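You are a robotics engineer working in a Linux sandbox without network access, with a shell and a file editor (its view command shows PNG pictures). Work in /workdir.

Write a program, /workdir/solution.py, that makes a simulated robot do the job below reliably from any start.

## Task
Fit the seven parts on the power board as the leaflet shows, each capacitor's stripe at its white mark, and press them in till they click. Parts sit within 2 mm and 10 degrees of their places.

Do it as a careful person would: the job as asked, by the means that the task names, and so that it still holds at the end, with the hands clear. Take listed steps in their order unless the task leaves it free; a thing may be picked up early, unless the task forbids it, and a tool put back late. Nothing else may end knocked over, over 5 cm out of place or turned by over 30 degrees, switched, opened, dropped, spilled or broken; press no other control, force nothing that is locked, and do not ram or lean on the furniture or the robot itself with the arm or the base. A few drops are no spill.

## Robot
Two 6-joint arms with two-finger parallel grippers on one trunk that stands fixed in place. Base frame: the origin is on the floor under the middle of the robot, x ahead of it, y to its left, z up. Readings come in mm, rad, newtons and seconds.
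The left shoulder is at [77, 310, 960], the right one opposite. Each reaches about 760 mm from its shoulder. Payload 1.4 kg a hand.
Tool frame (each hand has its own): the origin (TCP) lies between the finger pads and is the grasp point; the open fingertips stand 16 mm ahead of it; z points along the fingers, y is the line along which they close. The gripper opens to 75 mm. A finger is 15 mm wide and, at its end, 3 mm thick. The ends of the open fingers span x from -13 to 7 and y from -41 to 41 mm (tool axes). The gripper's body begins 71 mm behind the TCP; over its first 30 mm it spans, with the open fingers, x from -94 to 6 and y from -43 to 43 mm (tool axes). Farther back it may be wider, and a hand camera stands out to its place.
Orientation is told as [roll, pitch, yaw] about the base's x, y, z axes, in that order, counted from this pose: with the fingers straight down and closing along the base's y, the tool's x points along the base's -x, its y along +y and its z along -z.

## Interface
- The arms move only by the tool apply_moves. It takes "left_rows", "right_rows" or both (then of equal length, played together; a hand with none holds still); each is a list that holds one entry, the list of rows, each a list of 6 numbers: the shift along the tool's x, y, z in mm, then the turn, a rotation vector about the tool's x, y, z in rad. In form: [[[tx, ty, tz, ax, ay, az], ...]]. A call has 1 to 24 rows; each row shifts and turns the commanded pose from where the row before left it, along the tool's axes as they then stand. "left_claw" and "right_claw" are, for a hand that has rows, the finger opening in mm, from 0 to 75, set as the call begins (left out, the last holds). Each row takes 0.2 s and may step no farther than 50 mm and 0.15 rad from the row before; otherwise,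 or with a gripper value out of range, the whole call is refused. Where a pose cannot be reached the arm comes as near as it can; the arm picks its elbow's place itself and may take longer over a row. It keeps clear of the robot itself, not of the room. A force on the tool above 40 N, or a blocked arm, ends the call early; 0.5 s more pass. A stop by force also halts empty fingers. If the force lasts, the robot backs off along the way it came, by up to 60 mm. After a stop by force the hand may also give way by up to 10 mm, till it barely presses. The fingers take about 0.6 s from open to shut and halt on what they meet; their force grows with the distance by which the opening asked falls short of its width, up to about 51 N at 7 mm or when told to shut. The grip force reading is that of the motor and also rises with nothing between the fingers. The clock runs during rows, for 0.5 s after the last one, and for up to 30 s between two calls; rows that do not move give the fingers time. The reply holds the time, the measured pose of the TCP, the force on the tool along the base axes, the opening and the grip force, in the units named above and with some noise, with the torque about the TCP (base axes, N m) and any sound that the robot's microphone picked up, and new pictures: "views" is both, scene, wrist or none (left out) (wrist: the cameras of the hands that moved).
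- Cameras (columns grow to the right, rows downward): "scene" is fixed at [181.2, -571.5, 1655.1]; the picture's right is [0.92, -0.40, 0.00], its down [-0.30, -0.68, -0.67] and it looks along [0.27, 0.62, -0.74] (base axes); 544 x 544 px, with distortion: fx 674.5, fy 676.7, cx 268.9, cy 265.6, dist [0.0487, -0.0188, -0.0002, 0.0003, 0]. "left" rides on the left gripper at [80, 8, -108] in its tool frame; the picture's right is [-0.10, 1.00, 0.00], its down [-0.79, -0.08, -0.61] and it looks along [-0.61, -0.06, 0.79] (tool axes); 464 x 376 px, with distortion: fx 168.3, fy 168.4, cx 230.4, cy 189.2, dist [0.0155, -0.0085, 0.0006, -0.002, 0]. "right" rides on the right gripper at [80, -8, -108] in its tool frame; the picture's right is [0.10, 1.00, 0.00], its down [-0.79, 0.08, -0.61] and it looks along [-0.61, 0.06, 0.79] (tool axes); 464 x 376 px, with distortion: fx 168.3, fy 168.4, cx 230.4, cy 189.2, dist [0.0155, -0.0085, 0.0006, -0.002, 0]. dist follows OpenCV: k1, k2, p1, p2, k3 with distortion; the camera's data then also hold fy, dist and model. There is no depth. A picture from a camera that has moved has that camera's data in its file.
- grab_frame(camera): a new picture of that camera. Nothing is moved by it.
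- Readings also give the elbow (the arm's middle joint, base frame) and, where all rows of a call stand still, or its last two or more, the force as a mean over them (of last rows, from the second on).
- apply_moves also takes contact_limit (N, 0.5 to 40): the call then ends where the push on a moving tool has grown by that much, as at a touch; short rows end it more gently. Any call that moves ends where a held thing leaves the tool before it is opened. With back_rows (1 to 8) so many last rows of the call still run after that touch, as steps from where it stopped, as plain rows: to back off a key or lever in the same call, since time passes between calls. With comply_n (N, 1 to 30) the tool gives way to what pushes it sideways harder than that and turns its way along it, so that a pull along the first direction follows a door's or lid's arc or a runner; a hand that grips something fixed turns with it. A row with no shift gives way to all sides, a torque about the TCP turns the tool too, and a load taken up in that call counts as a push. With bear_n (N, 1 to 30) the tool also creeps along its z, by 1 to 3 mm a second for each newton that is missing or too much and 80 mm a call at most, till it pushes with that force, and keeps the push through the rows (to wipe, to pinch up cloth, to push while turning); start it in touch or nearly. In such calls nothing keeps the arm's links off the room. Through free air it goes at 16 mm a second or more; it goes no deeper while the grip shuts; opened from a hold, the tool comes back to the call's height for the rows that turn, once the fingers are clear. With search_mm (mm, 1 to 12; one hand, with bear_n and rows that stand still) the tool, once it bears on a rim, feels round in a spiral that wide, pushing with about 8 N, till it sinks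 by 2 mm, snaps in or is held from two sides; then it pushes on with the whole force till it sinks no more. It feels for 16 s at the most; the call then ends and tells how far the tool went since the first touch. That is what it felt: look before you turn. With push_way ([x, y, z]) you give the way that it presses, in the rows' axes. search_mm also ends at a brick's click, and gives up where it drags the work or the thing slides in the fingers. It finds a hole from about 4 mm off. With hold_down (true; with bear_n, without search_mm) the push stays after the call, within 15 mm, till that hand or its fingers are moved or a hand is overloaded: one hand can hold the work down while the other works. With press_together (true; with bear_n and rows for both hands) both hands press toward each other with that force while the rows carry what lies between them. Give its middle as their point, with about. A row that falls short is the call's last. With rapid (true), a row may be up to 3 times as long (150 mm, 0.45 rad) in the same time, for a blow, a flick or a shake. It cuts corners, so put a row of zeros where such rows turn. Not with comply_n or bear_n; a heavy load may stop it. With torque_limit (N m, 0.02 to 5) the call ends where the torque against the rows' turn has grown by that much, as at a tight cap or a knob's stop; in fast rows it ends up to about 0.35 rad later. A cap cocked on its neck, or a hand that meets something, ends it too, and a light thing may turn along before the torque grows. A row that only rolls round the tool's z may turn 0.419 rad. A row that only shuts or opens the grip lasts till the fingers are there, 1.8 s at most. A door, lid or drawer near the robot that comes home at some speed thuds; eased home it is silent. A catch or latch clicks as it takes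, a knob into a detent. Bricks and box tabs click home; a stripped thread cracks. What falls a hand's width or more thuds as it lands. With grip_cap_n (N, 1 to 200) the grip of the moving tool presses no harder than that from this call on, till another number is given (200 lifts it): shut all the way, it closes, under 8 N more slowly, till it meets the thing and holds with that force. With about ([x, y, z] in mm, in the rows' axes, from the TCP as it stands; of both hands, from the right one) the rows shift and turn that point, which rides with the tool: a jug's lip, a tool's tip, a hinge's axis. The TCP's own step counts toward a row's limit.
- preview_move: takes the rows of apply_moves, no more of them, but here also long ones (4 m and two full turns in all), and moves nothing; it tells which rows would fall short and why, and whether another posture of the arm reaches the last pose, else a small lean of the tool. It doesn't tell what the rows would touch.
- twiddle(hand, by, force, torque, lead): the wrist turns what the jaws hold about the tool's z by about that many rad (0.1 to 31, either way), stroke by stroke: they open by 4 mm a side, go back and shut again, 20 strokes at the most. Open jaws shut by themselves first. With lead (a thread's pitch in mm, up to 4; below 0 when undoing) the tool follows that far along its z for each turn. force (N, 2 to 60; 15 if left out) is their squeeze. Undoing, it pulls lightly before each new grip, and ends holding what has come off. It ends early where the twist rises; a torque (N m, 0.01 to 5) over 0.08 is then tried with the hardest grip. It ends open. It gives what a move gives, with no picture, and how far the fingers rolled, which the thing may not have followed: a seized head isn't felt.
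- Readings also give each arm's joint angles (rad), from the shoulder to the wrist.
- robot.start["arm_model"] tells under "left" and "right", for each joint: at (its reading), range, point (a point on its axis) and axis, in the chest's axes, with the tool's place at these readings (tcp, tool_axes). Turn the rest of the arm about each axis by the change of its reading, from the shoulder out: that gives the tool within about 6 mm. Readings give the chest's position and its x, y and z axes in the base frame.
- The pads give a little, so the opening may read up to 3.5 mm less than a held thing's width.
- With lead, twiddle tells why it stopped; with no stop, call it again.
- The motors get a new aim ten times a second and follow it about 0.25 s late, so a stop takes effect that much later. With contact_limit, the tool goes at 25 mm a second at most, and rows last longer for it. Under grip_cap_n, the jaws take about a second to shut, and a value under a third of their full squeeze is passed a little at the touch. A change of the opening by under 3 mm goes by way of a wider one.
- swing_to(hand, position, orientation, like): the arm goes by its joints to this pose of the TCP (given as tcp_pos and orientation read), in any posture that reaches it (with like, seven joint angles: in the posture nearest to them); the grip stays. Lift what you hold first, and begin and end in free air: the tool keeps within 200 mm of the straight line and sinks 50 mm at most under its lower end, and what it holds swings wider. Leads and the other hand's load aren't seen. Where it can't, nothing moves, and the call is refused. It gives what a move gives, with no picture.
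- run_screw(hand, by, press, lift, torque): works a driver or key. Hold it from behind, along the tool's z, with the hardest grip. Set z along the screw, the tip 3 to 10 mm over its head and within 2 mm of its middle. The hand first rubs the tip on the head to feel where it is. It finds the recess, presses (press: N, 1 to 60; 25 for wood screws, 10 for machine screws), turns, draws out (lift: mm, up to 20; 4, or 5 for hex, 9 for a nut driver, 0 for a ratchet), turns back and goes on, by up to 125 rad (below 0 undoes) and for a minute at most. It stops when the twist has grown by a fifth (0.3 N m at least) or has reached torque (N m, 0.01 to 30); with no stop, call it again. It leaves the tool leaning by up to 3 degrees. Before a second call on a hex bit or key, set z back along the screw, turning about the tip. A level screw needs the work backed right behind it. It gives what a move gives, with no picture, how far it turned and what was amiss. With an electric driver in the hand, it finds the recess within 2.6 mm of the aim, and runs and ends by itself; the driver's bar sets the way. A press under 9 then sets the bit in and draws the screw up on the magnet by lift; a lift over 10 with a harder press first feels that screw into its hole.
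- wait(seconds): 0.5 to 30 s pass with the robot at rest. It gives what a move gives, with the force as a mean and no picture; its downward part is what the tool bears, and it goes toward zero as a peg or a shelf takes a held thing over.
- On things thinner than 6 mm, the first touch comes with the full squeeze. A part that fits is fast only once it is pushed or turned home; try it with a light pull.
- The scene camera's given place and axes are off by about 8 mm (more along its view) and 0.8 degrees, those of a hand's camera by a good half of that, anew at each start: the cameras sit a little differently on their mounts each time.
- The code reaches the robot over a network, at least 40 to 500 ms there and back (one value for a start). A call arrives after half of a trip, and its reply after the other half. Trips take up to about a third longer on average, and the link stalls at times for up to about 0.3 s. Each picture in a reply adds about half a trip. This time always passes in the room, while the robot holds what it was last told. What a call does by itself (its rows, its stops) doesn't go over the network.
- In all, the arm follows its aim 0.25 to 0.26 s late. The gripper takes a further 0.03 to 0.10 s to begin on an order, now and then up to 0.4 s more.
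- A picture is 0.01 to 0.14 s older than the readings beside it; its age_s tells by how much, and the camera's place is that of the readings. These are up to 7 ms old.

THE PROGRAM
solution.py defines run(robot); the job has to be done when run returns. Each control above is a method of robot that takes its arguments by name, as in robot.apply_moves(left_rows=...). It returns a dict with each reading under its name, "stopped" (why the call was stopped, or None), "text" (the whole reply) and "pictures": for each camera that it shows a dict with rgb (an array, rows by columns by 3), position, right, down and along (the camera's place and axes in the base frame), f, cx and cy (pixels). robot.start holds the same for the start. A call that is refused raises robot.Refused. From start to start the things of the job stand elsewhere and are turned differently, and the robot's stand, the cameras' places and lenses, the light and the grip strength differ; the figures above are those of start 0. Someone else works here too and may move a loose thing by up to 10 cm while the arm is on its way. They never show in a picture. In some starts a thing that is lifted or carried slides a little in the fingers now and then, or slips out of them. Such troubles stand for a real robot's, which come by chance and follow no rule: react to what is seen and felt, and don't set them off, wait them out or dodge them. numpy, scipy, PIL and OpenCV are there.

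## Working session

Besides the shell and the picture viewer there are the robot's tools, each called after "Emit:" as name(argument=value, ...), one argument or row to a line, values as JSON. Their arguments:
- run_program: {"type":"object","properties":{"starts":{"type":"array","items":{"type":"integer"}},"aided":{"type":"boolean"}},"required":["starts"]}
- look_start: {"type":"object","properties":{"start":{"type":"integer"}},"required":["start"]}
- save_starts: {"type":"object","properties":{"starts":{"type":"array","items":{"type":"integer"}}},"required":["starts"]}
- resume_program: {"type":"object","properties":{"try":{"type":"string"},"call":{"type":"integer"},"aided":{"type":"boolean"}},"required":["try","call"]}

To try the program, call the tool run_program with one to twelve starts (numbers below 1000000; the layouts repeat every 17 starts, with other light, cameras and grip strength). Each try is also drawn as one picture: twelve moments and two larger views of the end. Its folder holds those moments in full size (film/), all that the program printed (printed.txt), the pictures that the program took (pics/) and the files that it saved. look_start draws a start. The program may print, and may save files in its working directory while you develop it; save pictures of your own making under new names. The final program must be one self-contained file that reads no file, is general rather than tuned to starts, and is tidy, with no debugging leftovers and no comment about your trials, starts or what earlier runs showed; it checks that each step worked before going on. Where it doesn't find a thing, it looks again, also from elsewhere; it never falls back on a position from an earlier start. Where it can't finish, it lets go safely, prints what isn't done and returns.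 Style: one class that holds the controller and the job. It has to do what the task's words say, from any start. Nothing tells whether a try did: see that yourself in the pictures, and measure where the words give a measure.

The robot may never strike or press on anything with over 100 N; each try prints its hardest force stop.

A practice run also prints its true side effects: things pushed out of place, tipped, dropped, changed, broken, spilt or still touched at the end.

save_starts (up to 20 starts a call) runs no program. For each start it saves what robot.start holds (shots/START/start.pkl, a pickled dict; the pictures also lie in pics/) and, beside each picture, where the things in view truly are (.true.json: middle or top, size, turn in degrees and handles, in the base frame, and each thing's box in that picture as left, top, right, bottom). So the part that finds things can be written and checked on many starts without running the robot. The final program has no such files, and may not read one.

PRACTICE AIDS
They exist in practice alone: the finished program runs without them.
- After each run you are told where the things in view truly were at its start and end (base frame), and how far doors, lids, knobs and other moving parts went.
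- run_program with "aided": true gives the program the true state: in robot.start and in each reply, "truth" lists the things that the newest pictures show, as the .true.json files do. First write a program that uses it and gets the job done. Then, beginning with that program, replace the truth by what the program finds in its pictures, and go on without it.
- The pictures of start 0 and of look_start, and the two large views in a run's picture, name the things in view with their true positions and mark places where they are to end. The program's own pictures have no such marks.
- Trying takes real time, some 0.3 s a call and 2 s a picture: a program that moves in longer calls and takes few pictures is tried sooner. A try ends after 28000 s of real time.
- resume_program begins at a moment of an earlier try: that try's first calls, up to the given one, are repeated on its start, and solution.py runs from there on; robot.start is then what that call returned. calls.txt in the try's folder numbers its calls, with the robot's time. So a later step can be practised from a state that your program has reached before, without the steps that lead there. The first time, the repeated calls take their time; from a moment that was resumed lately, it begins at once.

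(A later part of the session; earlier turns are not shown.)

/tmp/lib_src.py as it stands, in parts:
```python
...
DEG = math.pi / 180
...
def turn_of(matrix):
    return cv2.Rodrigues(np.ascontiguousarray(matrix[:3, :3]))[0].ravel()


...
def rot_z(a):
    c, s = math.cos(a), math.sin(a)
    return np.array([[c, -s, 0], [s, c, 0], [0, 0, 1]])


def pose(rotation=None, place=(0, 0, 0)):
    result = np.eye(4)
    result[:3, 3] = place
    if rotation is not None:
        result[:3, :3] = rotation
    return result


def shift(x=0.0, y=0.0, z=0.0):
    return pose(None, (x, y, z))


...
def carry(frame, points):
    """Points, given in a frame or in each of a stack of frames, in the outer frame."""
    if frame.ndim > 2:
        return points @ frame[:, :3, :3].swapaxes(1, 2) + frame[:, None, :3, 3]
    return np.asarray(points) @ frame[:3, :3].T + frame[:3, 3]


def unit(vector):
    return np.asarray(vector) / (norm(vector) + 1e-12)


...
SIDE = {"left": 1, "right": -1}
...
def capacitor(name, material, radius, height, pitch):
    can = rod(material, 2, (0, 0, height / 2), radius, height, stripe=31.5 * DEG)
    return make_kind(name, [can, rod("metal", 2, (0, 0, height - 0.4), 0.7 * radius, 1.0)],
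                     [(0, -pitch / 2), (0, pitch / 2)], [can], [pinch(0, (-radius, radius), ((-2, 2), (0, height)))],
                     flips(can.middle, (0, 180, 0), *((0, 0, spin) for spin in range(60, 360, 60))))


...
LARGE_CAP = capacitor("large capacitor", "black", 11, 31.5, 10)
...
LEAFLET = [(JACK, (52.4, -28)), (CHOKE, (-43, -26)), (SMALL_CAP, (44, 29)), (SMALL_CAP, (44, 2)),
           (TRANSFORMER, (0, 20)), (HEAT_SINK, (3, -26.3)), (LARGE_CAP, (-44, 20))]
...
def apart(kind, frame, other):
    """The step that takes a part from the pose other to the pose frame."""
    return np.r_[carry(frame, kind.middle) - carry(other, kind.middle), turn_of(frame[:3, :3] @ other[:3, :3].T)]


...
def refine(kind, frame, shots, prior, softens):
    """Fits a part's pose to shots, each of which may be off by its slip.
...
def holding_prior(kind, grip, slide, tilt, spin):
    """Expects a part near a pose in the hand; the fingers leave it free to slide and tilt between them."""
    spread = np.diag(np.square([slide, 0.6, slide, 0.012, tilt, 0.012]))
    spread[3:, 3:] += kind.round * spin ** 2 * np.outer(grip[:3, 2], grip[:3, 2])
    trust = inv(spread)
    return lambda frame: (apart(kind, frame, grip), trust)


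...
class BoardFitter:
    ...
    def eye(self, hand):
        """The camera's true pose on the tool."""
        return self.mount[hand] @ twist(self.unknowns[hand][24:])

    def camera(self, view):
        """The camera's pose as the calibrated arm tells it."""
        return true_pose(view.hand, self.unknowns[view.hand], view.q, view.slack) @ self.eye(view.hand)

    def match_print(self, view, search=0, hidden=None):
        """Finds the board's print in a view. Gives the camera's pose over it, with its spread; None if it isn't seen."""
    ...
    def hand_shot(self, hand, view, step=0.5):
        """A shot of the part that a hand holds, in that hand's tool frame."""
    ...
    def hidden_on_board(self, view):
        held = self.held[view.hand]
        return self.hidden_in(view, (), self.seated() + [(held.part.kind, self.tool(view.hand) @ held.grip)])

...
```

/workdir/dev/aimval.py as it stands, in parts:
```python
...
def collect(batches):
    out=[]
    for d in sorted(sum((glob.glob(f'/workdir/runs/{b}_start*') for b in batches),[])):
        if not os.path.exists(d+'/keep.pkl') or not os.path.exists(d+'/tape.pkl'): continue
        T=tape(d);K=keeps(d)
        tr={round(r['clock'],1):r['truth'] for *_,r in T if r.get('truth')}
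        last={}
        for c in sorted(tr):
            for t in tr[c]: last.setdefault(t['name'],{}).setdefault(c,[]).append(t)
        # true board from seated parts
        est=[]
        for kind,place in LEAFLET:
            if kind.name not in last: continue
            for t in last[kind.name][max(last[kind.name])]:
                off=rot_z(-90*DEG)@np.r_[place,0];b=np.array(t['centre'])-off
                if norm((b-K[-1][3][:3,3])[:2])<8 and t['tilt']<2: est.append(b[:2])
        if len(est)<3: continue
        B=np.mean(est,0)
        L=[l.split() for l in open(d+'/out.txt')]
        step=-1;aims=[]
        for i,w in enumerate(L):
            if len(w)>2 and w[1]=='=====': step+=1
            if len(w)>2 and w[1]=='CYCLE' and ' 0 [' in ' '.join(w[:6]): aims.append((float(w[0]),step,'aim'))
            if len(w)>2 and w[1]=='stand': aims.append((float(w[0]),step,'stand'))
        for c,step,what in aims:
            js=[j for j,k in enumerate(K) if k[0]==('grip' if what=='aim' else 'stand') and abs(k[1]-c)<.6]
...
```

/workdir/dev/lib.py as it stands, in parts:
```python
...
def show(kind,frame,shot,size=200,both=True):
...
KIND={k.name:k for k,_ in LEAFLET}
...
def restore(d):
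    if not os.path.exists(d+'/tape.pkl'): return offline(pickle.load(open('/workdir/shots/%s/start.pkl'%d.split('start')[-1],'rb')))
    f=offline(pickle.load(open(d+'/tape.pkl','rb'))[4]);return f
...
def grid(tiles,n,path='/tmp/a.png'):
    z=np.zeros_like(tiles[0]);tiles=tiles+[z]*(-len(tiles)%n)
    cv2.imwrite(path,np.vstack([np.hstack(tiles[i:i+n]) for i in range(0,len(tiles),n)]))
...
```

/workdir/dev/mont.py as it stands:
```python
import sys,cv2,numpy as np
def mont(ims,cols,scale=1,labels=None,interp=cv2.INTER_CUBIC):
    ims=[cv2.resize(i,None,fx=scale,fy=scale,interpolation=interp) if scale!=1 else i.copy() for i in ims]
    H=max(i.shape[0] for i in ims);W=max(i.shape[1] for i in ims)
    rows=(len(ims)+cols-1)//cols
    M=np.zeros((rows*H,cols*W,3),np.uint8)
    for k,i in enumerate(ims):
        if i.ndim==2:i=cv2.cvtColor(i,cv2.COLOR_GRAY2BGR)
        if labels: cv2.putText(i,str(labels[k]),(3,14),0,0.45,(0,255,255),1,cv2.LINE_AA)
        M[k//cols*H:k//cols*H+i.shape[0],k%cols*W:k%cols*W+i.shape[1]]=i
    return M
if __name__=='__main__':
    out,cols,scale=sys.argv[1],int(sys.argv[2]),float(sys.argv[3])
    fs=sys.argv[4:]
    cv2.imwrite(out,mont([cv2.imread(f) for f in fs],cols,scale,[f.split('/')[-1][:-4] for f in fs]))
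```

```bash
cd /workdir; sed -i "s|for \*_,r in T if r.get('truth')}|for *_,r in T if r.get('truth') and 'clock' in r}|" dev/aimval.py; OMP_NUM_THREADS=1 timeout 500 python3 dev/aimval.py 017 020; ls -la /tmp/aims.pkl
cat > /tmp/v3.py <<'E'
exec(open('/workdir/dev/lib.py').read())
A=pickle.load(open('/tmp/aims.pkl','rb'));F={}
import collections
R=collections.defaultdict(list)
for a in A:
    if a.d not in F: F={a.d:restore(a.d)}
    f=F[a.d];k=a.k;hand=k[4];v=k[5][0];v.lens=f.lens[hand];kind=KIND[k[8]]
    f.unknowns,f.board=dict(a.before[0]),a.before[1]
    for i,p in enumerate(f.parts):
        p.seated=i<a.step;p.pose=f.board@shift(*p.place)
    grip=k[6];f.held={h:None for h in SIDE};f.held[hand]=Record(part=f.parts[a.step],grip=grip);f.joints[hand]=v.q;f.slack[hand]=v.slack
    seen=f.match_print(v,hidden=f.hidden_on_board(v))
    c=(0,0,(kind.height-5)/2);place=np.r_[LEAFLET[a.step][1],0]
    def err(cam,g): return (rot_z(-90*DEG)@(carry(cam@inv(f.eye(hand))@g,c)-place))[:2]-a.true
    kin=inv(f.board)@f.camera(v);pr=seen.on_board if seen else kin
    R[a.what,a.step].append([norm(err(kin,k[6])),norm(err(kin,k[7])),norm(err(pr,k[6])),norm(err(pr,k[7])),bool(seen)])
print('kin/before kin/after print/before print/after seen')
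for key in sorted(R): x=np.array(R[key]);print(key,len(x),np.sqrt((x[:,:4]**2).mean(0)),np.median(x[:,:4],0),x[:,4].mean().round(2))
E
OMP_NUM_THREADS=1 timeout 550 python3 /tmp/v3.py
```

```text
107
-rw-r--r-- 1 agent agent 56252885 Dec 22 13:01 /tmp/aims.pkl
kin/before kin/after print/before print/after seen
('aim', 0) 9 [1.32 1.27 1.28 1.32] [1.39 0.98 1.02 0.7 ] 1.0
('aim', 1) 8 [2.23 2.17 2.07 2.  ] [1.97 2.04 1.73 1.53] 1.0
('aim', 2) 8 [1.77 1.77 1.51 1.58] [1.77 1.68 1.21 1.35] 1.0
('aim', 3) 8 [1.45 1.54 1.34 1.61] [1.44 1.34 1.12 1.3 ] 1.0
('aim', 4) 8 [1.53 0.67 1.25 0.67] [1.04 0.71 0.69 0.66] 1.0
('aim', 5) 8 [1.86 1.91 1.44 1.43] [1.36 1.23 1.25 1.15] 0.62
('aim', 6) 9 [3.32 2.92 3.27 2.88] [2.94 2.17 3.22 2.06] 0.56
('stand', 0) 9 [2.56 2.64 2.06 2.15] [2.68 2.68 2.1  2.1 ] 1.0
('stand', 1) 6 [2.91 2.76 4.88 4.82] [2.9  2.9  4.96 4.96] 1.0
('stand', 3) 10 [1.34 1.47 1.9  1.65] [0.68 0.81 1.78 1.57] 1.0
('stand', 5) 4 [2.37 1.89 1.6  1.54] [2.12 1.68 1.24 1.32] 0.5
('stand', 6) 20 [3.19 2.91 3.21 2.92] [2.9  2.8  2.94 2.8 ] 0.15
```

```bash
cd /workdir; ls runs/020*/tape.pkl runs/017*/tape.pkl | wc -l; cat > /tmp/v3.py <<'E'
exec(open('/workdir/dev/lib.py').read())
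A=pickle.load(open('/tmp/aims.pkl','rb'));F={}
print(sorted({a.d[-13:] for a in A}))
for a in sorted(A,key=lambda a:a.step):
    if a.what!='aim': continue
    f=restore(a.d);k=a.k;hand=k[4];v=k[5][0];v.lens=f.lens[hand];kind=KIND[k[8]]
    f.unknowns,f.board=dict(a.before[0]),a.before[1]
    for i,p in enumerate(f.parts):
        p.seated=i<a.step;p.pose=f.board@shift(*p.place)
    grip=k[6];f.held={h:None for h in SIDE};f.held[hand]=Record(part=f.parts[a.step],grip=grip);f.joints[hand]=v.q;f.slack[hand]=v.slack
    seen=f.match_print(v,hidden=f.hidden_on_board(v))
    c=(0,0,(kind.height-5)/2);place=np.r_[LEAFLET[a.step][1],0]
    kin=inv(f.board)@f.camera(v);pr=seen.on_board if seen else kin
    ray=unit((rot_z(-90*DEG)@(place-kin[:3,3]))[:2]);M=np.array([ray,[-ray[1],ray[0]]])
    def err(cam,g): return (rot_z(-90*DEG)@(carry(cam@inv(f.eye(hand))@g,c)-place))[:2]-a.true
    print(a.d[-13:],a.step,hand[0],'true',a.true,'| world',err(pr,k[7]),'| ray: kin/b',M@err(kin,k[6]),'kin/a',M@err(kin,k[7]),'pr/a',M@err(pr,k[7]),bool(seen))
E
OMP_NUM_THREADS=1 timeout 550 python3 /tmp/v3.py
```

```text
12
['020_start1769', '020_start1771', '020_start1775', '020_start1776', '020_start1777', '020_start1781', '020_start1782', '020_start1783']
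020_start1769 0 r true [-1.04  0.34] | world [0.11 1.17] | ray: kin/b [ 0.35 -0.97] kin/a [ 0.32 -0.92] pr/a [ 1.15 -0.21] True
020_start1771 0 r true [-7.04 -1.66] | world [0.65 0.5 ] | ray: kin/b [-0.29 -1.63] kin/a [-0.43 -1.48] pr/a [ 0.45 -0.69] True
020_start1775 0 l true [-1.04  0.34] | world [ 0.35 -1.37] | ray: kin/b [0.88 1.07] kin/a [1.13 0.9 ] pr/a [1.33 0.48] True
020_start1775 0 r true [-0.04  0.34] | world [-0.44  0.4 ] | ray: kin/b [0.13 0.18] kin/a [-0.06  0.22] pr/a [0.45 0.39] True
020_start1776 0 r true [ 2.96 -2.66] | world [-0.07  0.64] | ray: kin/b [0.62 1.68] kin/a [0.63 1.49] pr/a [0.64 0.01] True
020_start1777 0 r true [-0.04  0.34] | world [0.19 0.67] | ray: kin/b [ 0.03 -0.16] kin/a [ 0.26 -0.1 ] pr/a [ 0.65 -0.25] True
020_start1781 0 r true [-2.04 -0.66] | world [0.43 0.1 ] | ray: kin/b [-1.28 -0.81] kin/a [-0.38 -0.58] pr/a [ 0.08 -0.44] True
020_start1782 0 r true [-1.04 -1.66] | world [-0.3   0.14] | ray: kin/b [-0.15  0.43] kin/a [0.35 0.19] pr/a [-0.32 -0.1 ] True
020_start1783 0 l true [-1.04  1.34] | world [ 3.14 -0.35] | ray: kin/b [ 1.77 -0.98] kin/a [ 2.15 -1.08] pr/a [ 3.15 -0.27] True
020_start1769 1 r true [-1.04 -2.06] | world [0.2  1.63] | ray: kin/b [ 2.28 -0.18] kin/a [2.34 0.03] pr/a [ 1.62 -0.27] True
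020_start1771 1 r true [-0.04  0.94] | world [ 0.1  -1.42] | ray: kin/b [-1.39  0.62] kin/a [-1.01  0.27] pr/a [-1.42 -0.01] True
020_start1775 1 r true [-0.04 -0.06] | world [0.05 0.15] | ray: kin/b [-0.07  0.08] kin/a [ 0.05 -0.27] pr/a [ 0.14 -0.06] True
020_start1776 1 l true [-2.04 -0.06] | world [ 0.25 -0.99] | ray: kin/b [0.54 0.53] kin/a [0.47 0.74] pr/a [0.94 0.39] True
020_start1777 1 l true [-0.04  0.94] | world [ 0.15 -3.82] | ray: kin/b [ 3.18 -0.32] kin/a [ 3.19 -0.26] pr/a [3.81 0.32] True
020_start1781 1 r true [-1.04 -2.06] | world [0.83 2.2 ] | ray: kin/b [ 1.99 -0.41] kin/a [ 2.15 -0.3 ] pr/a [ 2.15 -0.95] True
020_start1782 1 r true [-0.04 -2.06] | world [0.16 1.3 ] | ray: kin/b [ 1.87 -0.41] kin/a [ 1.9  -0.25] pr/a [ 1.27 -0.32] True
020_start1783 1 l true [1.96 4.94] | world [ 0.27 -2.09] | ray: kin/b [ 3.59 -0.89] kin/a [ 3.3  -0.93] pr/a [2.08 0.34] True
020_start1769 2 r true [-2.04  0.94] | world [ 1.24 -0.71] | ray: kin/b [ 1.   -0.12] kin/a [ 1.32 -0.1 ] pr/a [ 1.41 -0.26] True
020_start1771 2 r true [-4.04 -0.06] | world [ 1.81 -0.72] | ray: kin/b [ 1.37 -1.46] kin/a [ 1.65 -1.32] pr/a [ 1.75 -0.85] True
020_start1775 2 r true [-2.04 -0.06] | world [0.3  0.13] | ray: kin/b [-0.72 -0.59] kin/a [-0.63 -0.69] pr/a [ 0.32 -0.09] True
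020_start1776 2 l true [-3.04 -1.06] | world [ 0.63 -0.44] | ray: kin/b [0.71 0.2 ] kin/a [1.09 0.16] pr/a [ 0.64 -0.43] True
020_start1777 2 r true [-2.04  0.94] | world [2.36 0.18] | ray: kin/b [ 2.32 -1.5 ] kin/a [ 2.23 -0.94] pr/a [2.36 0.02] True
020_start1781 2 r true [-3.04 -1.06] | world [2.27 0.02] | ray: kin/b [2.14 0.03] kin/a [2.27 0.06] pr/a [ 2.27 -0.06] True
020_start1782 2 l true [1.96 0.94] | world [-0.48  1.18] | ray: kin/b [-0.62 -1.41] kin/a [-0.59 -1.5 ] pr/a [-1.26 -0.19] True
020_start1783 2 l true [-0.04  3.94] | world [ 0.83 -0.5 ] | ray: kin/b [ 0.18 -1.99] kin/a [ 0.5  -1.67] pr/a [ 0.86 -0.45] True
020_start1769 3 l true [-1.04 -0.06] | world [-0.22  0.31] | ray: kin/b [-0.5  -0.09] kin/a [-0.53  0.07] pr/a [-0.34 -0.18] True
020_start1771 3 r true [-3.04 -1.06] | world [1.19 0.18] | ray: kin/b [ 2.09 -0.29] kin/a [ 2.22 -0.18] pr/a [1.2  0.08] True
020_start1775 3 r true [-2.04 -1.06] | world [0.91 0.25] | ray: kin/b [ 0.94 -0.08] kin/a [ 0.97 -0.16] pr/a [0.94 0.11] True
020_start1776 3 r true [ 1.96 -3.06] | world [1.96 0.26] | ray: kin/b [-0.63  1.53] kin/a [0.21 1.33] pr/a [1.98 0.02] True
020_start1777 3 r true [-2.04 -0.06] | world [1.14 0.05] | ray: kin/b [ 1.25 -0.67] kin/a [ 1.28 -0.36] pr/a [ 1.14 -0.11] True
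020_start1781 3 r true [-0.04 -1.06] | world [ 2.68 -0.28] | ray: kin/b [0.95 1.57] kin/a [1.5 1.8] pr/a [ 2.66 -0.45] True
020_start1782 3 l true [0.96 0.94] | world [ 1.39 -0.07] | ray: kin/b [-0.25 -0.98] kin/a [ 0.33 -0.79] pr/a [1.31 0.48] True
020_start1783 3 r true [-1.04 -2.06] | world [1.86 0.47] | ray: kin/b [0.53 1.37] kin/a [0.55 1.63] pr/a [ 1.87 -0.43] True
020_start1769 4 l true [-4.04  0.94] | world [-0.6  -0.47] | ray: kin/b [1.19 0.47] kin/a [ 0.51 -0.05] pr/a [-0.59 -0.48] True
020_start1771 4 l true [-1.04  0.94] | world [0.8  0.24] | ray: kin/b [-0.19 -0.53] kin/a [ 0.31 -0.76] pr/a [0.78 0.31] True
020_start1775 4 l true [-1.04  1.94] | world [ 0.99 -0.05] | ray: kin/b [ 0.69 -0.65] kin/a [ 0.44 -0.73] pr/a [0.99 0.04] True
020_start1776 4 l true [-5.04 -1.06] | world [ 0.36 -0.19] | ray: kin/b [1.13 0.14] kin/a [0.72 0.05] pr/a [ 0.38 -0.15] True
020_start1777 4 l true [-6.04 -2.06] | world [-0.14 -0.24] | ray: kin/b [3.54 0.11] kin/a [0.48 0.3 ] pr/a [-0.13 -0.24] True
020_start1781 4 l true [-2.04  0.94] | world [ 0.84 -0.11] | ray: kin/b [ 0.6  -0.36] kin/a [ 0.51 -0.48] pr/a [ 0.85 -0.04] True
020_start1782 4 l true [0.96 1.94] | world [-0.    0.56] | ray: kin/b [-1.17 -0.38] kin/a [-0.73 -0.04] pr/a [-0.08  0.56] True
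020_start1783 4 l true [ 0.96 -0.06] | world [-0.21 -0.24] | ray: kin/b [0.17 0.19] kin/a [-0.17  0.15] pr/a [-0.2  -0.24] True
020_start1769 5 l true [-0.74  0.94] | world [-1.17  0.42] | ray: kin/b [-1.18  0.76] kin/a [-1.19  0.38] pr/a [-1.19  0.38] False
020_start1771 5 l true [-1.74 -0.06] | world [0.71 0.49] | ray: kin/b [1.04 0.81] kin/a [0.68 0.54] pr/a [0.68 0.54] False
020_start1775 5 l true [0.26 3.94] | world [ 0.84 -0.88] | ray: kin/b [2.   0.43] kin/a [2.24 0.14] pr/a [0.78 0.94] True
020_start1776 5 r true [-1.74 -0.06] | world [-0.04 -0.34] | ray: kin/b [ 0.38 -0.68] kin/a [ 0.11 -0.65] pr/a [-0.08 -0.34] True
020_start1777 5 l true [-4.74 -4.06] | world [1.14 0.25] | ray: kin/b [3.   1.06] kin/a [2.98 1.16] pr/a [1.14 0.28] True
020_start1781 5 r true [ 1.26 -1.06] | world [-0.4  -1.06] | ray: kin/b [-0.64  0.6 ] kin/a [-0.95  0.74] pr/a [-1.02  0.49] True
020_start1782 5 r true [-0.74 -0.06] | world [0.57 0.08] | ray: kin/b [ 0.24 -0.1 ] kin/a [-0.37  0.02] pr/a [-0.   -0.57] True
020_start1783 5 r true [-1.74  2.94] | world [-0.3  -3.08] | ray: kin/b [-2.82  0.38] kin/a [-3.06  0.47] pr/a [-3.06  0.47] False
020_start1769 6 r true [-7.04  1.94] | world [3.73 0.03] | ray: kin/b [ 4.42 -0.58] kin/a [ 4.27 -0.05] pr/a [ 3.73 -0.15] True
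020_start1771 6 r true [-3.04 -3.06] | world [0.93 1.38] | ray: kin/b [3.72 0.03] kin/a [2.17 0.09] pr/a [1.65 0.2 ] True
020_start1775 6 l true [-7.04  0.94] | world [ 5.44 -0.8 ] | ray: kin/b [6.03 0.49] kin/a [5.46 0.09] pr/a [ 5.48 -0.46] True
020_start1776 6 r true [-6.04 -6.06] | world [ 3.4  -0.03] | ray: kin/b [2.8  0.91] kin/a [2.55 1.  ] pr/a [ 3.38 -0.39] True
020_start1777 6 r true [-1.04 -4.06] | world [0.55 2.75] | ray: kin/b [ 4.01 -0.17] kin/a [2.79 0.28] pr/a [2.79 0.28] False
020_start1777 6 r true [-3.04  0.94] | world [ 1.47 -1.43] | ray: kin/b [-0.07 -1.56] kin/a [-1.02 -1.79] pr/a [-1.02 -1.79] False
020_start1781 6 l true [-1.04 -1.06] | world [ 0.87 -0.5 ] | ray: kin/b [0.45 0.13] kin/a [0.99 0.03] pr/a [ 0.64 -0.78] True
020_start1782 6 l true [-2.04  0.94] | world [1.5  0.06] | ray: kin/b [0.51 0.49] kin/a [1.33 0.7 ] pr/a [1.33 0.7 ] False
020_start1783 6 r true [-0.04 -3.06] | world [-0.79  0.54] | ray: kin/b [0.84 0.51] kin/a [0.25 0.92] pr/a [0.25 0.92] Falsels: cannot access 'runs/017*/tape.pkl': No such file or directory
```

```bash
cd /workdir; sed -i 's/\[:2\])<8 and/[:2])<14 and/; s/true=(t\[.centre.\]-seat)\[:2\]/true=(t["centre"]-seat)[:2],z=t["centre"][2]-BOARD_Z/' dev/aimval.py; sed -i 's/B=np.mean(est,0)/est=np.array(est);B=est[norm(est-np.median(est,0),axis=1)<2.5].mean(0)/' dev/aimval.py; OMP_NUM_THREADS=1 timeout 500 python3 dev/aimval.py 020; cat > /tmp/v3.py <<'E'
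exec(open('/workdir/dev/lib.py').read())
A=pickle.load(open('/tmp/aims.pkl','rb'));F={}
print(sorted({a.d[-13:] for a in A}))
for a in sorted(A,key=lambda a:a.step):
    if a.what!='aim': continue
    f=restore(a.d);k=a.k;hand=k[4];v=k[5][0];v.lens=f.lens[hand];kind=KIND[k[8]]
    f.unknowns,f.board=dict(a.before[0]),a.before[1]
    for i,p in enumerate(f.parts):
        p.seated=i<a.step;p.pose=f.board@shift(*p.place)
    grip=k[6];f.held={h:None for h in SIDE};f.held[hand]=Record(part=f.parts[a.step],grip=grip);f.joints[hand]=v.q;f.slack[hand]=v.slack
    seen=f.match_print(v,hidden=f.hidden_on_board(v))
    c=(0,0,(kind.height-5)/2);place=np.r_[LEAFLET[a.step][1],0]
    kin=inv(f.board)@f.camera(v);pr=seen.on_board if seen else kin
    ray=unit((rot_z(-90*DEG)@(place-kin[:3,3]))[:2]);M=np.array([[*ray,0],[-ray[1],ray[0],0],[0,0,1]])
    def err(cam,g): return (rot_z(-90*DEG)@(carry(cam@inv(f.eye(hand))@g,c)-place))-np.r_[a.true,a.z]
    tool=rot_z(-90*DEG)@(pr@inv(f.eye(hand)))[:3,:3]
    el=np.degrees(np.arcsin(unit(kin[:3,3]-place-(0,0,27))[2]))
    print(a.d[-4:],a.step,hand[0],'el %2.0f'%el,'ray',np.round(M@err(pr,k[7]),1),'tool',np.round(err(pr,k[7])@tool,1),'tool/b',np.round(err(pr,k[6])@tool,1),'at',np.round(carry(k[7],c)),bool(seen))
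E
OMP_NUM_THREADS=1 timeout 550 python3 /tmp/v3.py
```

```text
166
['020_start1768', '020_start1769', '020_start1770', '020_start1771', '020_start1772', '020_start1775', '020_start1776', '020_start1777', '020_start1779', '020_start1781', '020_start1782', '020_start1783']
1768 0 r el 56 ray [ 0.2 -0.3 -0.6] tool [-0.3 -0.3  0.7] tool/b [ 0.7 -0.4  1.6] at [-0.  0. 13.] True
1769 0 r el 54 ray [ 1.2 -0.2 -0.8] tool [-1.2 -0.1  0.8] tool/b [-1.2 -0.2  1. ] at [ 1.  0. 15.] True
1770 0 l el  9 ray [ 2.4 -3.1 -0.7] tool [-0.9 -3.2  2.1] tool/b [-0.6 -3.3  2. ] at [ 7. -0. 16.] False
1771 0 r el 54 ray [ 0.5 -0.7  0.4] tool [-0.5 -0.7 -0.4] tool/b [-0.6 -0.8 -0.2] at [ 2.  0. 16.] True
1772 0 r el 26 ray [ 0.7 -0.4 -0.1] tool [-0.6 -0.4  0.4] tool/b [-0.6 -0.8  0. ] at [ 9.  0. 15.] True
1775 0 l el 51 ray [ 1.3  0.5 -4.5] tool [-1.2  0.4  4.6] tool/b [-0.9  0.6  4.8] at [-4. -0. 13.] True
1775 0 r el 55 ray [0.4 0.4 0.4] tool [-0.4  0.4 -0.4] tool/b [-0.6  0.4 -0.4] at [-0.  0. 14.] True
1776 0 r el 53 ray [ 0.6  0.  -0.4] tool [-0.6  0.1  0.4] tool/b [-0.6  0.3  0.6] at [ 1. -0. 15.] True
1777 0 r el 40 ray [ 0.6 -0.3 -0. ] tool [-0.6 -0.2  0.2] tool/b [-0.3 -0.3  0.5] at [ 1.  0. 17.] True
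1779 0 l el 36 ray [ 0.8 -0.1 -0.1] tool [-0.8 -0.1  0.3] tool/b [-1.   0.1 -0. ] at [ 0. -0. 18.] True
1781 0 r el 14 ray [ 0.1 -0.4  0.6] tool [-0.5 -0.4 -0.4] tool/b [ 0.9 -0.7 -0.2] at [ 8.  0. 13.] True
1782 0 r el 83 ray [-0.3 -0.1 -0.7] tool [-0.2 -0.3  0.6] tool/b [ 0.1 -0.5  1.1] at [-11.   0.  14.] True
1783 0 l el 29 ray [ 3.1 -0.3 -0.4] tool [-2.5 -0.4  1.9] tool/b [-2.  -0.3  2. ] at [ 4. -1. 18.] True
1768 1 r el 29 ray [ 2.3 -0.5 -0.6] tool [-1.7 -0.5  1.8] tool/b [-1.7 -0.7  1.6] at [ 6.  0. 19.] True
1769 1 r el 27 ray [ 1.6 -0.3  0. ] tool [-1.4 -0.2  0.8] tool/b [-1.3 -0.4  0.9] at [ 7.  0. 18.] True
1770 1 r el 26 ray [-1.2  0.3  1.1] tool [ 0.4  0.2 -1.6] tool/b [ 0.8  0.2 -1.7] at [ 6. -0. 17.] True
1771 1 r el 31 ray [-1.4 -0.   1.7] tool [ 0.4 -0.1 -2.2] tool/b [ 0.5  0.2 -2.8] at [ 6.  0. 19.] True
1772 1 r el 27 ray [ 0.4 -0.5  0.3] tool [-0.5 -0.5 -0. ] tool/b [-0.4 -0.6 -0.3] at [ 6.  0. 18.] True
1775 1 r el 29 ray [ 0.1 -0.1  0.5] tool [-0.4 -0.1 -0.4] tool/b [-0.6  0.3 -0.9] at [ 9.  0. 17.] True
1776 1 l el 54 ray [ 0.9  0.4 -1.7] tool [-1.   0.2  1.7] tool/b [-1.   0.   1.8] at [-4.  0. 15.] True
1777 1 l el 29 ray [ 3.8  0.3 -1.4] tool [-2.6  0.2  3.1] tool/b [-2.3  0.1  3.6] at [ 2.  0. 13.] True
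1779 1 r el 27 ray [-0.5  0.   0.9] tool [-0. -0. -1.] tool/b [ 0.  -0.1 -1.1] at [ 6.  0. 19.] True
1781 1 r el 30 ray [ 2.2 -1.   0. ] tool [-1.9 -0.8  1.1] tool/b [-1.8 -0.9  1. ] at [ 6.  0. 20.] True
1782 1 r el 31 ray [ 1.3 -0.3 -0.9] tool [-0.6 -0.2  1.5] tool/b [-0.8 -0.3  1.3] at [ 8.  1. 18.] True
1783 1 l el 42 ray [ 2.1  0.3 -2. ] tool [-1.5  0.2  2.5] tool/b [-1.8  0.3  2.3] at [ 0. -0. 16.] True
1768 2 l el 31 ray [1.  0.1 0.1] tool [-0.9  0.1  0.4] tool/b [-0.6  0.2  0.4] at [ 6.  0. 19.] True
1769 2 r el 51 ray [ 1.4 -0.3 -1.3] tool [-1.4 -0.1  1.3] tool/b [-1.1 -0.2  1.1] at [-4.  1. 13.] True
1770 2 r el 35 ray [ 1.2 -0.1 -1. ] tool [-0.9  0.1  1.2] tool/b [-0.1 -0.   1.5] at [-2.  0. 15.] True
1771 2 r el 27 ray [ 1.8 -0.8 -0.1] tool [-1.5 -0.7  1. ] tool/b [-0.8 -0.9  1.7] at [4. 0. 9.] True
1772 2 r el 41 ray [ 2.1  0.3 -0.6] tool [-1.8  0.3  1.1] tool/b [-1.8  0.1  0.9] at [ 2.  0. 13.] True
1775 2 r el 30 ray [ 0.3 -0.1  0.9] tool [-0.7 -0.1 -0.6] tool/b [-0.4  0.  -0.3] at [10.  0. 18.] True
1776 2 l el 30 ray [ 0.6 -0.4  0.1] tool [-0.6 -0.5  0.2] tool/b [-0.5 -0.4 -0.4] at [10. -0. 23.] True
1777 2 r el 27 ray [ 2.4  0.  -0.5] tool [-1.8  0.2  1.6] tool/b [-1.5 -0.3  2.4] at [ 4.  1. 12.] True
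1779 2 r el 35 ray [ 1.7 -0.1 -0.8] tool [-1.5  0.1  1.2] tool/b [-1.1  0.3  1.4] at [-1.  0. 14.] True
1781 2 r el 29 ray [ 2.3 -0.1 -1.2] tool [-1.3  0.1  2.2] tool/b [-1.   0.   2.5] at [ 6.  0. 12.] True
1782 2 l el 13 ray [-1.3 -0.2  0.7] tool [ 0.4 -0.1 -1.4] tool/b [ 0.6  0.  -1.3] at [ 9. -0. 18.] True
1783 2 l el 30 ray [ 0.9 -0.5  0.2] tool [-0.8 -0.5  0.2] tool/b [-0.7 -0.8 -0.3] at [ 9. -0. 19.] True
1768 3 r el 42 ray [ 1.   0.4 -0.5] tool [-0.8  0.5  0.8] tool/b [-0.6  0.4  0.6] at [ 3.  0. 13.] True
1769 3 l el 31 ray [-0.3 -0.2  0.8] tool [-0.1 -0.2 -0.9] tool/b [-0.2 -0.3 -1.1] at [ 5. -1. 20.] True
1770 3 r el 42 ray [ 2.7 -0.1 -1.8] tool [-2.2  0.1  2.4] tool/b [-2.6 -0.1  1.8] at [ 4.  0. 14.] True
1771 3 r el 43 ray [ 1.2  0.1 -0.5] tool [-1.   0.2  0.7] tool/b [-0.9  0.1  0.7] at [ 6.  0. 13.] True
1772 3 r el 53 ray [-0.4  0.1 -0.4] tool [0.4 0.1 0.4] tool/b [0.2 0.2 0.1] at [-4.  0. 12.] True
1775 3 r el 42 ray [ 0.9  0.1 -1. ] tool [-0.7  0.2  1.2] tool/b [-0.7  0.3  0.8] at [-1.  0. 14.] True
1776 3 r el 53 ray [ 2.   0.  -1.3] tool [-1.9  0.2  1.4] tool/b [-1.1  0.3  1.5] at [-1. -0. 10.] True
1777 3 r el 41 ray [ 1.1 -0.1 -1.6] tool [-0.7  0.   1.8] tool/b [-0.8 -0.3  1.4] at [ 3.  0. 13.] True
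1779 3 r el 39 ray [ 0.7 -0.1 -0.5] tool [-0.6 -0.1  0.6] tool/b [-0.3 -0.3  0.3] at [ 3.  0. 10.] True
1781 3 r el 44 ray [ 2.7 -0.4 -2.4] tool [-2.  -0.3  3. ] tool/b [-1.5 -0.5  2.8] at [ 1.  0. 12.] True
1782 3 l el 43 ray [ 1.3  0.5 -0.3] tool [-1.2  0.3  0.7] tool/b [-0.5  0.2  1.1] at [ 1.  0. 20.] True
1783 3 r el 27 ray [ 1.9 -0.4 -1.2] tool [-1.  -0.3  2. ] tool/b [-1.4 -0.6  1.4] at [ 4.  0. 14.] True
1768 4 l el 40 ray [-0.6 -0.   0. ] tool [ 0.6  0.  -0.1] tool/b [ 0.3 -0.2  0.4] at [ 2.  0. 15.] True
1769 4 l el 39 ray [-0.6 -0.5  1.1] tool [ 0.3 -0.5 -1.2] tool/b [-1.   0.1 -3.4] at [ 1. -1. 17.] True
1770 4 l el 15 ray [ 0.2 -0.3  1.1] tool [-0.9 -0.3 -0.7] tool/b [-0.5 -0.1 -0.5] at [ 8. -0. 14.] True
1771 4 l el 41 ray [0.8 0.3 0.2] tool [-0.8  0.2 -0. ] tool/b [-0.1  0.5  1.1] at [-0. -0. 16.] True
1772 4 l el 40 ray [ 0.3 -0.4  0.1] tool [-0.3 -0.4 -0.1] tool/b [-0.3 -0.1  0.1] at [ 1. -0. 17.] True
1775 4 l el 43 ray [ 1.   0.  -0.2] tool [-0.9 -0.   0.4] tool/b [-1.   0.   1.1] at [ 1. -0. 16.] True
1776 4 l el 40 ray [ 0.4 -0.2  0.1] tool [-0.4 -0.2 -0. ] tool/b [-0.7 -0.1  0.4] at [ 3. -0. 16.] True
1777 4 l el 15 ray [-0.1 -0.2  0.5] tool [-0.3 -0.2 -0.5] tool/b [-1.6 -0.5  2.6] at [ 9.  0. 11.] True
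1779 4 l el 41 ray [ 0.3 -0.4  1.1] tool [-0.5 -0.4 -0.9] tool/b [-0.3 -0.6 -0.7] at [ 2. -0. 15.] True
1781 4 l el 42 ray [ 0.8 -0.   0. ] tool [-0.8 -0.1  0.2] tool/b [-0.7  0.   0.8] at [ 2. -0. 16.] True
1782 4 l el 42 ray [-0.1  0.6 -0.1] tool [0.  0.6 0.1] tool/b [ 0.5  0.3 -0.2] at [ 2.  0. 15.] True
1783 4 l el 31 ray [-0.2 -0.2  0.5] tool [-0.1 -0.2 -0.5] tool/b [-0.  -0.2  0.2] at [ 7. -0. 16.] True
1768 5 l el 30 ray [ 1.2 -0.1 -0.5] tool [-0.7 -0.3  1.1] tool/b [-0.9 -0.1  1. ] at [ 9.  0. 23.] True
1769 5 l el 41 ray [-1.2  0.4  0.9] tool [ 0.9  0.4 -1.2] tool/b [ 0.9  0.8 -1.3] at [-3. -0. 16.] False
1770 5 l el 31 ray [-0.1  0.2  0.5] tool [-0.1  0.2 -0.5] tool/b [ 0.1  0.2 -0.5] at [ 8. -0. 23.] True
1771 5 l el 39 ray [0.7 0.5 0.8] tool [-0.9  0.5 -0.6] tool/b [-1.3  0.7 -0.6] at [-2. -0. 16.] False
1772 5 l el 52 ray [-0.  -0.8 -0.7] tool [ 0.1 -0.7  0.7] tool/b [ 0.1 -0.4  1.3] at [-7. -0. 14.] False
1775 5 l el 54 ray [ 0.8  0.9 -0.9] tool [-0.9  0.9  0.9] tool/b [-0.7  1.2  1.4] at [-1. -0.  7.] True
1776 5 r el 47 ray [-0.1 -0.3  1.5] tool [-0.2 -0.3 -1.5] tool/b [-0.5 -0.3 -1.3] at [ 6. -0. 26.] True
1777 5 l el 30 ray [1.1 0.3 0.7] tool [-1.4  0.3 -0.1] tool/b [-1.4  0.2 -0.1] at [ 3.  0. 18.] True
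1779 5 l el 39 ray [0.8 0.5 0.8] tool [-1.   0.5 -0.5] tool/b [-0.9  0.9 -0.3] at [-4. -0. 15.] False
1781 5 r el 26 ray [-1.   0.5  1.1] tool [ 0.3  0.4 -1.5] tool/b [-0.4  0.3 -2. ] at [ 2.  0. 14.] True
1782 5 r el 43 ray [-0.  -0.6 -0.1] tool [-0.1 -0.6  0.1] tool/b [-0.9 -0.6 -0.5] at [ 4.  0. 13.] True
1783 5 r el 25 ray [-3.1  0.5  1.4] tool [ 1.9  0.3 -2.8] tool/b [ 1.6  0.3 -2.8] at [-0.  0. 14.] False
1768 6 l el 28 ray [ 3.4 -0.4 -0.1] tool [-2.9 -0.7  1.8] tool/b [-3.  -0.5  3.3] at [ 1. -0.  9.] True
1769 6 r el 40 ray [ 3.7 -0.1 -1.8] tool [-3.1 -0.   2.7] tool/b [-3.  -0.5  3.9] at [-1.  1.  8.] True
1770 6 r el 27 ray [ 6.1 -1.8 -1.8] tool [-4.5 -1.3  4.6] tool/b [-3.9 -1.5  6.3] at [2. 0. 9.] False
1771 6 r el 30 ray [ 1.7  0.2 -0.4] tool [-1.2  0.3  1.2] tool/b [-2.1  0.4  2.8] at [ 7. -0.  9.] True
1772 6 r el 42 ray [ 1.7 -0.5 -0.8] tool [-1.4 -0.5  1.2] tool/b [-1.7 -0.8  2.2] at [ 3.  0. 11.] True
1775 6 l el 27 ray [ 5.5 -0.5 -1. ] tool [-4.2 -0.9  3.6] tool/b [-4.2 -0.6  4.8] at [ 3. -0. 11.] True
1776 6 r el 38 ray [ 3.4 -0.4 -2. ] tool [-2.8 -0.1  2.7] tool/b [-2.9 -0.1  3.6] at [ 3.  0. 11.] True
1777 6 r el 27 ray [2.8 0.3 0.7] tool [-2.7  0.5  0.8] tool/b [-3.3  0.1  2.4] at [2. 0. 9.] False
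1777 6 r el 26 ray [-1.  -1.8  1.6] tool [-0.  -1.8 -1.8] tool/b [-0.5 -1.6 -0.8] at [4. 0. 8.] False
1779 6 r el 28 ray [ 1.3  0.1 -0.8] tool [-0.7  0.2  1.4] tool/b [-0.3 -0.3  2.4] at [ 5.  1. 13.] True
1779 6 r el 27 ray [ 1.2 -0.1  0.3] tool [-1.2  0.   0.3] tool/b [-1.4  0.2  1.4] at [ 5.  1. 13.] False
1779 6 r el 26 ray [2.6 1.7 0.1] tool [-2.2  1.9  1.2] tool/b [-2.4  1.9  2. ] at [ 5.  1. 13.] False
1781 6 l el 29 ray [ 0.6 -0.8  0.7] tool [-0.9 -0.8 -0.3] tool/b [-0.2 -0.7 -0.3] at [ 6. -0. 20.] True
1782 6 l el 29 ray [1.3 0.7 0.5] tool [-1.4  0.6  0.3] tool/b [-0.5  0.4  0.2] at [ 2.  0. 19.] False
1783 6 r el 13 ray [0.3 0.9 0.8] tool [-0.7  0.9 -0.4] tool/b [-0.7  0.6  0.4] at [7. 0. 9.] False
```

```bash
cd /workdir; cat > /tmp/v4.py <<'E'
exec(open('/workdir/dev/lib.py').read())
A=pickle.load(open('/tmp/aims.pkl','rb'));F={};D=[]
for a in sorted(A,key=lambda a:a.step):
    if a.what!='aim': continue
    f=restore(a.d);k=a.k;hand=k[4];v=k[5][0];v.lens=f.lens[hand];kind=KIND[k[8]]
    f.unknowns,f.board=dict(a.before[0]),a.before[1]
    for i,p in enumerate(f.parts):
        p.seated=i<a.step;p.pose=f.board@shift(*p.place)
    grip=k[7];f.held={h:None for h in SIDE};f.held[hand]=Record(part=f.parts[a.step],grip=grip);f.joints[hand]=v.q;f.slack[hand]=v.slack
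    seen=f.match_print(v,hidden=f.hidden_on_board(v))
    c=(0,0,(kind.height-5)/2);place=np.r_[LEAFLET[a.step][1],0]
    kin=inv(f.board)@f.camera(v);pr=seen.on_board if seen else kin
    tool=rot_z(-90*DEG)@(pr@inv(f.eye(hand)))[:3,:3]
    e=((rot_z(-90*DEG)@(carry(pr@inv(f.eye(hand))@grip,c)-place))-np.r_[a.true,a.z])@tool
    ray=unit(carry(grip,c)-f.eye(hand)[:3,3]);true=pose(None,-(e@ray)*ray)@grip
    if kind.round: true=true@pose(rot_z(turn_of(inv(grip)@k[6])[2]))
    s=f.hand_shot(hand,v);s.view=None
    D.append(Record(d=a.d[-4:],name=kind.name,true=true,ray=ray,shot=s,e=e@ray,seen=bool(seen)))
pickle.dump(D,open('/tmp/depth.pkl','wb'))
E
OMP_NUM_THREADS=1 timeout 550 python3 /tmp/v4.py; cat > /tmp/v5.py <<'E'
exec(open('/workdir/dev/lib.py').read())
D=pickle.load(open('/tmp/depth.pkl','rb'))
def test(kind,label):
    r=[]
    for a in D:
        if a.name!=kind.name: continue
        fit=refine(kind,a.true,[a.shot],holding_prior(kind,a.true,8,.02,.01),(1,.5,0,0,0,0))
        r.append((apart(kind,fit.pose,a.true)[:3]@a.ray,fit.cost,fit.miss))
    r=np.array(r);print(kind.name,label,'depth %.2f sd %.2f cost %.0f miss %.3f'%(r[:,0].mean(),r[:,0].std(),r[:,1].mean(),r[:,2].mean()),np.round(r[:,0],1))
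for k in KIND.values(): test(k,'')
for r,h in ((10.7,31.5),(11,30.7),(10.7,30.7),(10.4,30.7),(10.7,30)): test(capacitor("large capacitor","black",r,h,10),(r,h))
for r,h in ((6.3,21.2),(6.5,20.6),(6.3,20.6)): test(capacitor("small capacitor","blue",r,h,5),(r,h))
tiles=[]
for a in D:
    if a.name=='large capacitor':
        s=a.shot;tiles+=[cv2.resize((255*np.clip(s.rgb,0,1)[...,::-1]**.6).astype(np.uint8),(230,230),interpolation=cv2.INTER_CUBIC)]+show(LARGE_CAP,a.true,s,230)[:1]
grid(tiles,6)
E
OMP_NUM_THREADS=1 timeout 550 python3 /tmp/v5.py
```

```text
barrel jack  depth 1.20 sd 2.46 cost -323 miss 0.091 [-0.4 -0.9  4.9 -1.6  2.4  2.4 -0.7 -0.7 -0.1  2.6  5.7 -1.9  3.8]
ring choke  depth 2.41 sd 1.43 cost -390 miss 0.130 [ 3.9  1.8  4.5  4.7  2.5  0.8  1.1  1.7 -0.2  3.1  2.9  2. ]
small capacitor  depth 2.35 sd 2.35 cost -259 miss 0.098 [ 1.7  6.   2.5  0.8  3.6  0.4  4.  -0.9  0.6  1.2 -1.2  3.5  0.8 -0.4  5.1 -0.4  2.7  3.5  7.2  3.3  3.5  5.9 -1.1  4.1]
transformer  depth -0.37 sd 0.62 cost -1708 miss 0.094 [-1.1  0.   0.  -0.3 -0.2  0.2 -0.5 -1.6 -0.9  0.3  0.5 -0.9]
heat sink  depth -2.08 sd 2.40 cost -515 miss 0.070 [ 0.4 -1.7  0.3 -1.8 -5.1 -2.8 -3.3  0.4 -6.7 -0.4  0.7 -5. ]
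large capacitor  depth 0.48 sd 1.72 cost -1136 miss 0.075 [ 1.3  2.5 -0.6 -0.9  0.7  2.3  2.8  1.1 -3.1  0.8 -0.2  0.6  0.6  2.1 -2.9]
large capacitor (10.7, 31.5) depth -1.10 sd 1.61 cost -1132 miss 0.073 [-0.6  0.7 -2.3 -1.8 -1.   0.6  0.9 -0.2 -4.3 -0.6 -1.5 -1.  -1.3  0.5 -4.6]
large capacitor (11, 30.7) depth -1.64 sd 1.85 cost -1140 miss 0.077 [-0.8  0.6 -2.5 -3.2 -1.3  1.   1.  -1.4 -5.6 -1.7 -2.5 -1.7 -1.7 -0.  -4.7]
large capacitor (10.7, 30.7) depth -3.14 sd 1.66 cost -1135 miss 0.074 [-2.5 -0.9 -4.2 -4.4 -3.  -1.  -1.  -2.5 -6.7 -3.  -3.8 -3.1 -3.2 -1.8 -6.1]
large capacitor (10.4, 30.7) depth -4.79 sd 1.60 cost -1131 miss 0.073 [-4.4 -3.  -5.5 -5.5 -4.8 -2.9 -2.9 -3.9 -7.9 -4.3 -5.2 -4.5 -5.2 -3.2 -8.5]
large capacitor (10.7, 30) depth -4.77 sd 1.63 cost -1143 miss 0.076 [-4.3 -2.8 -5.9 -6.4 -4.9 -2.3 -2.6 -4.7 -8.8 -5.2 -5.9 -5.  -5.4 -3.7 -3.6]
small capacitor (6.3, 21.2) depth 0.89 sd 1.94 cost -257 miss 0.099 [ 0.1  4.   1.3 -0.7  1.6 -0.6  1.7 -1.9 -0.6  0.1 -2.4  1.6 -0.3 -1.7  3.5  0.5  0.6  1.7  5.2  1.5  1.4  3.7 -1.6  2.7]
small capacitor (6.5, 20.6) depth 0.70 sd 2.49 cost -259 miss 0.099 [-0.3  4.1  0.2 -1.4  1.4 -3.1  1.8 -3.2 -0.9 -1.6 -2.1  1.5 -1.  -2.7  4.5  2.6  4.2  1.8  5.3  1.3  0.9  4.  -1.5  1.2]
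small capacitor (6.3, 20.6) depth -0.94 sd 2.32 cost -259 miss 0.099 [-2.2  2.2 -1.3 -2.5 -0.4 -3.6  0.2 -4.3 -2.4 -2.6 -4.7 -0.6 -3.1 -4.2  1.9  0.4  3.9 -0.2  3.4 -0.7 -0.1  1.1 -2.8  0.1]
```

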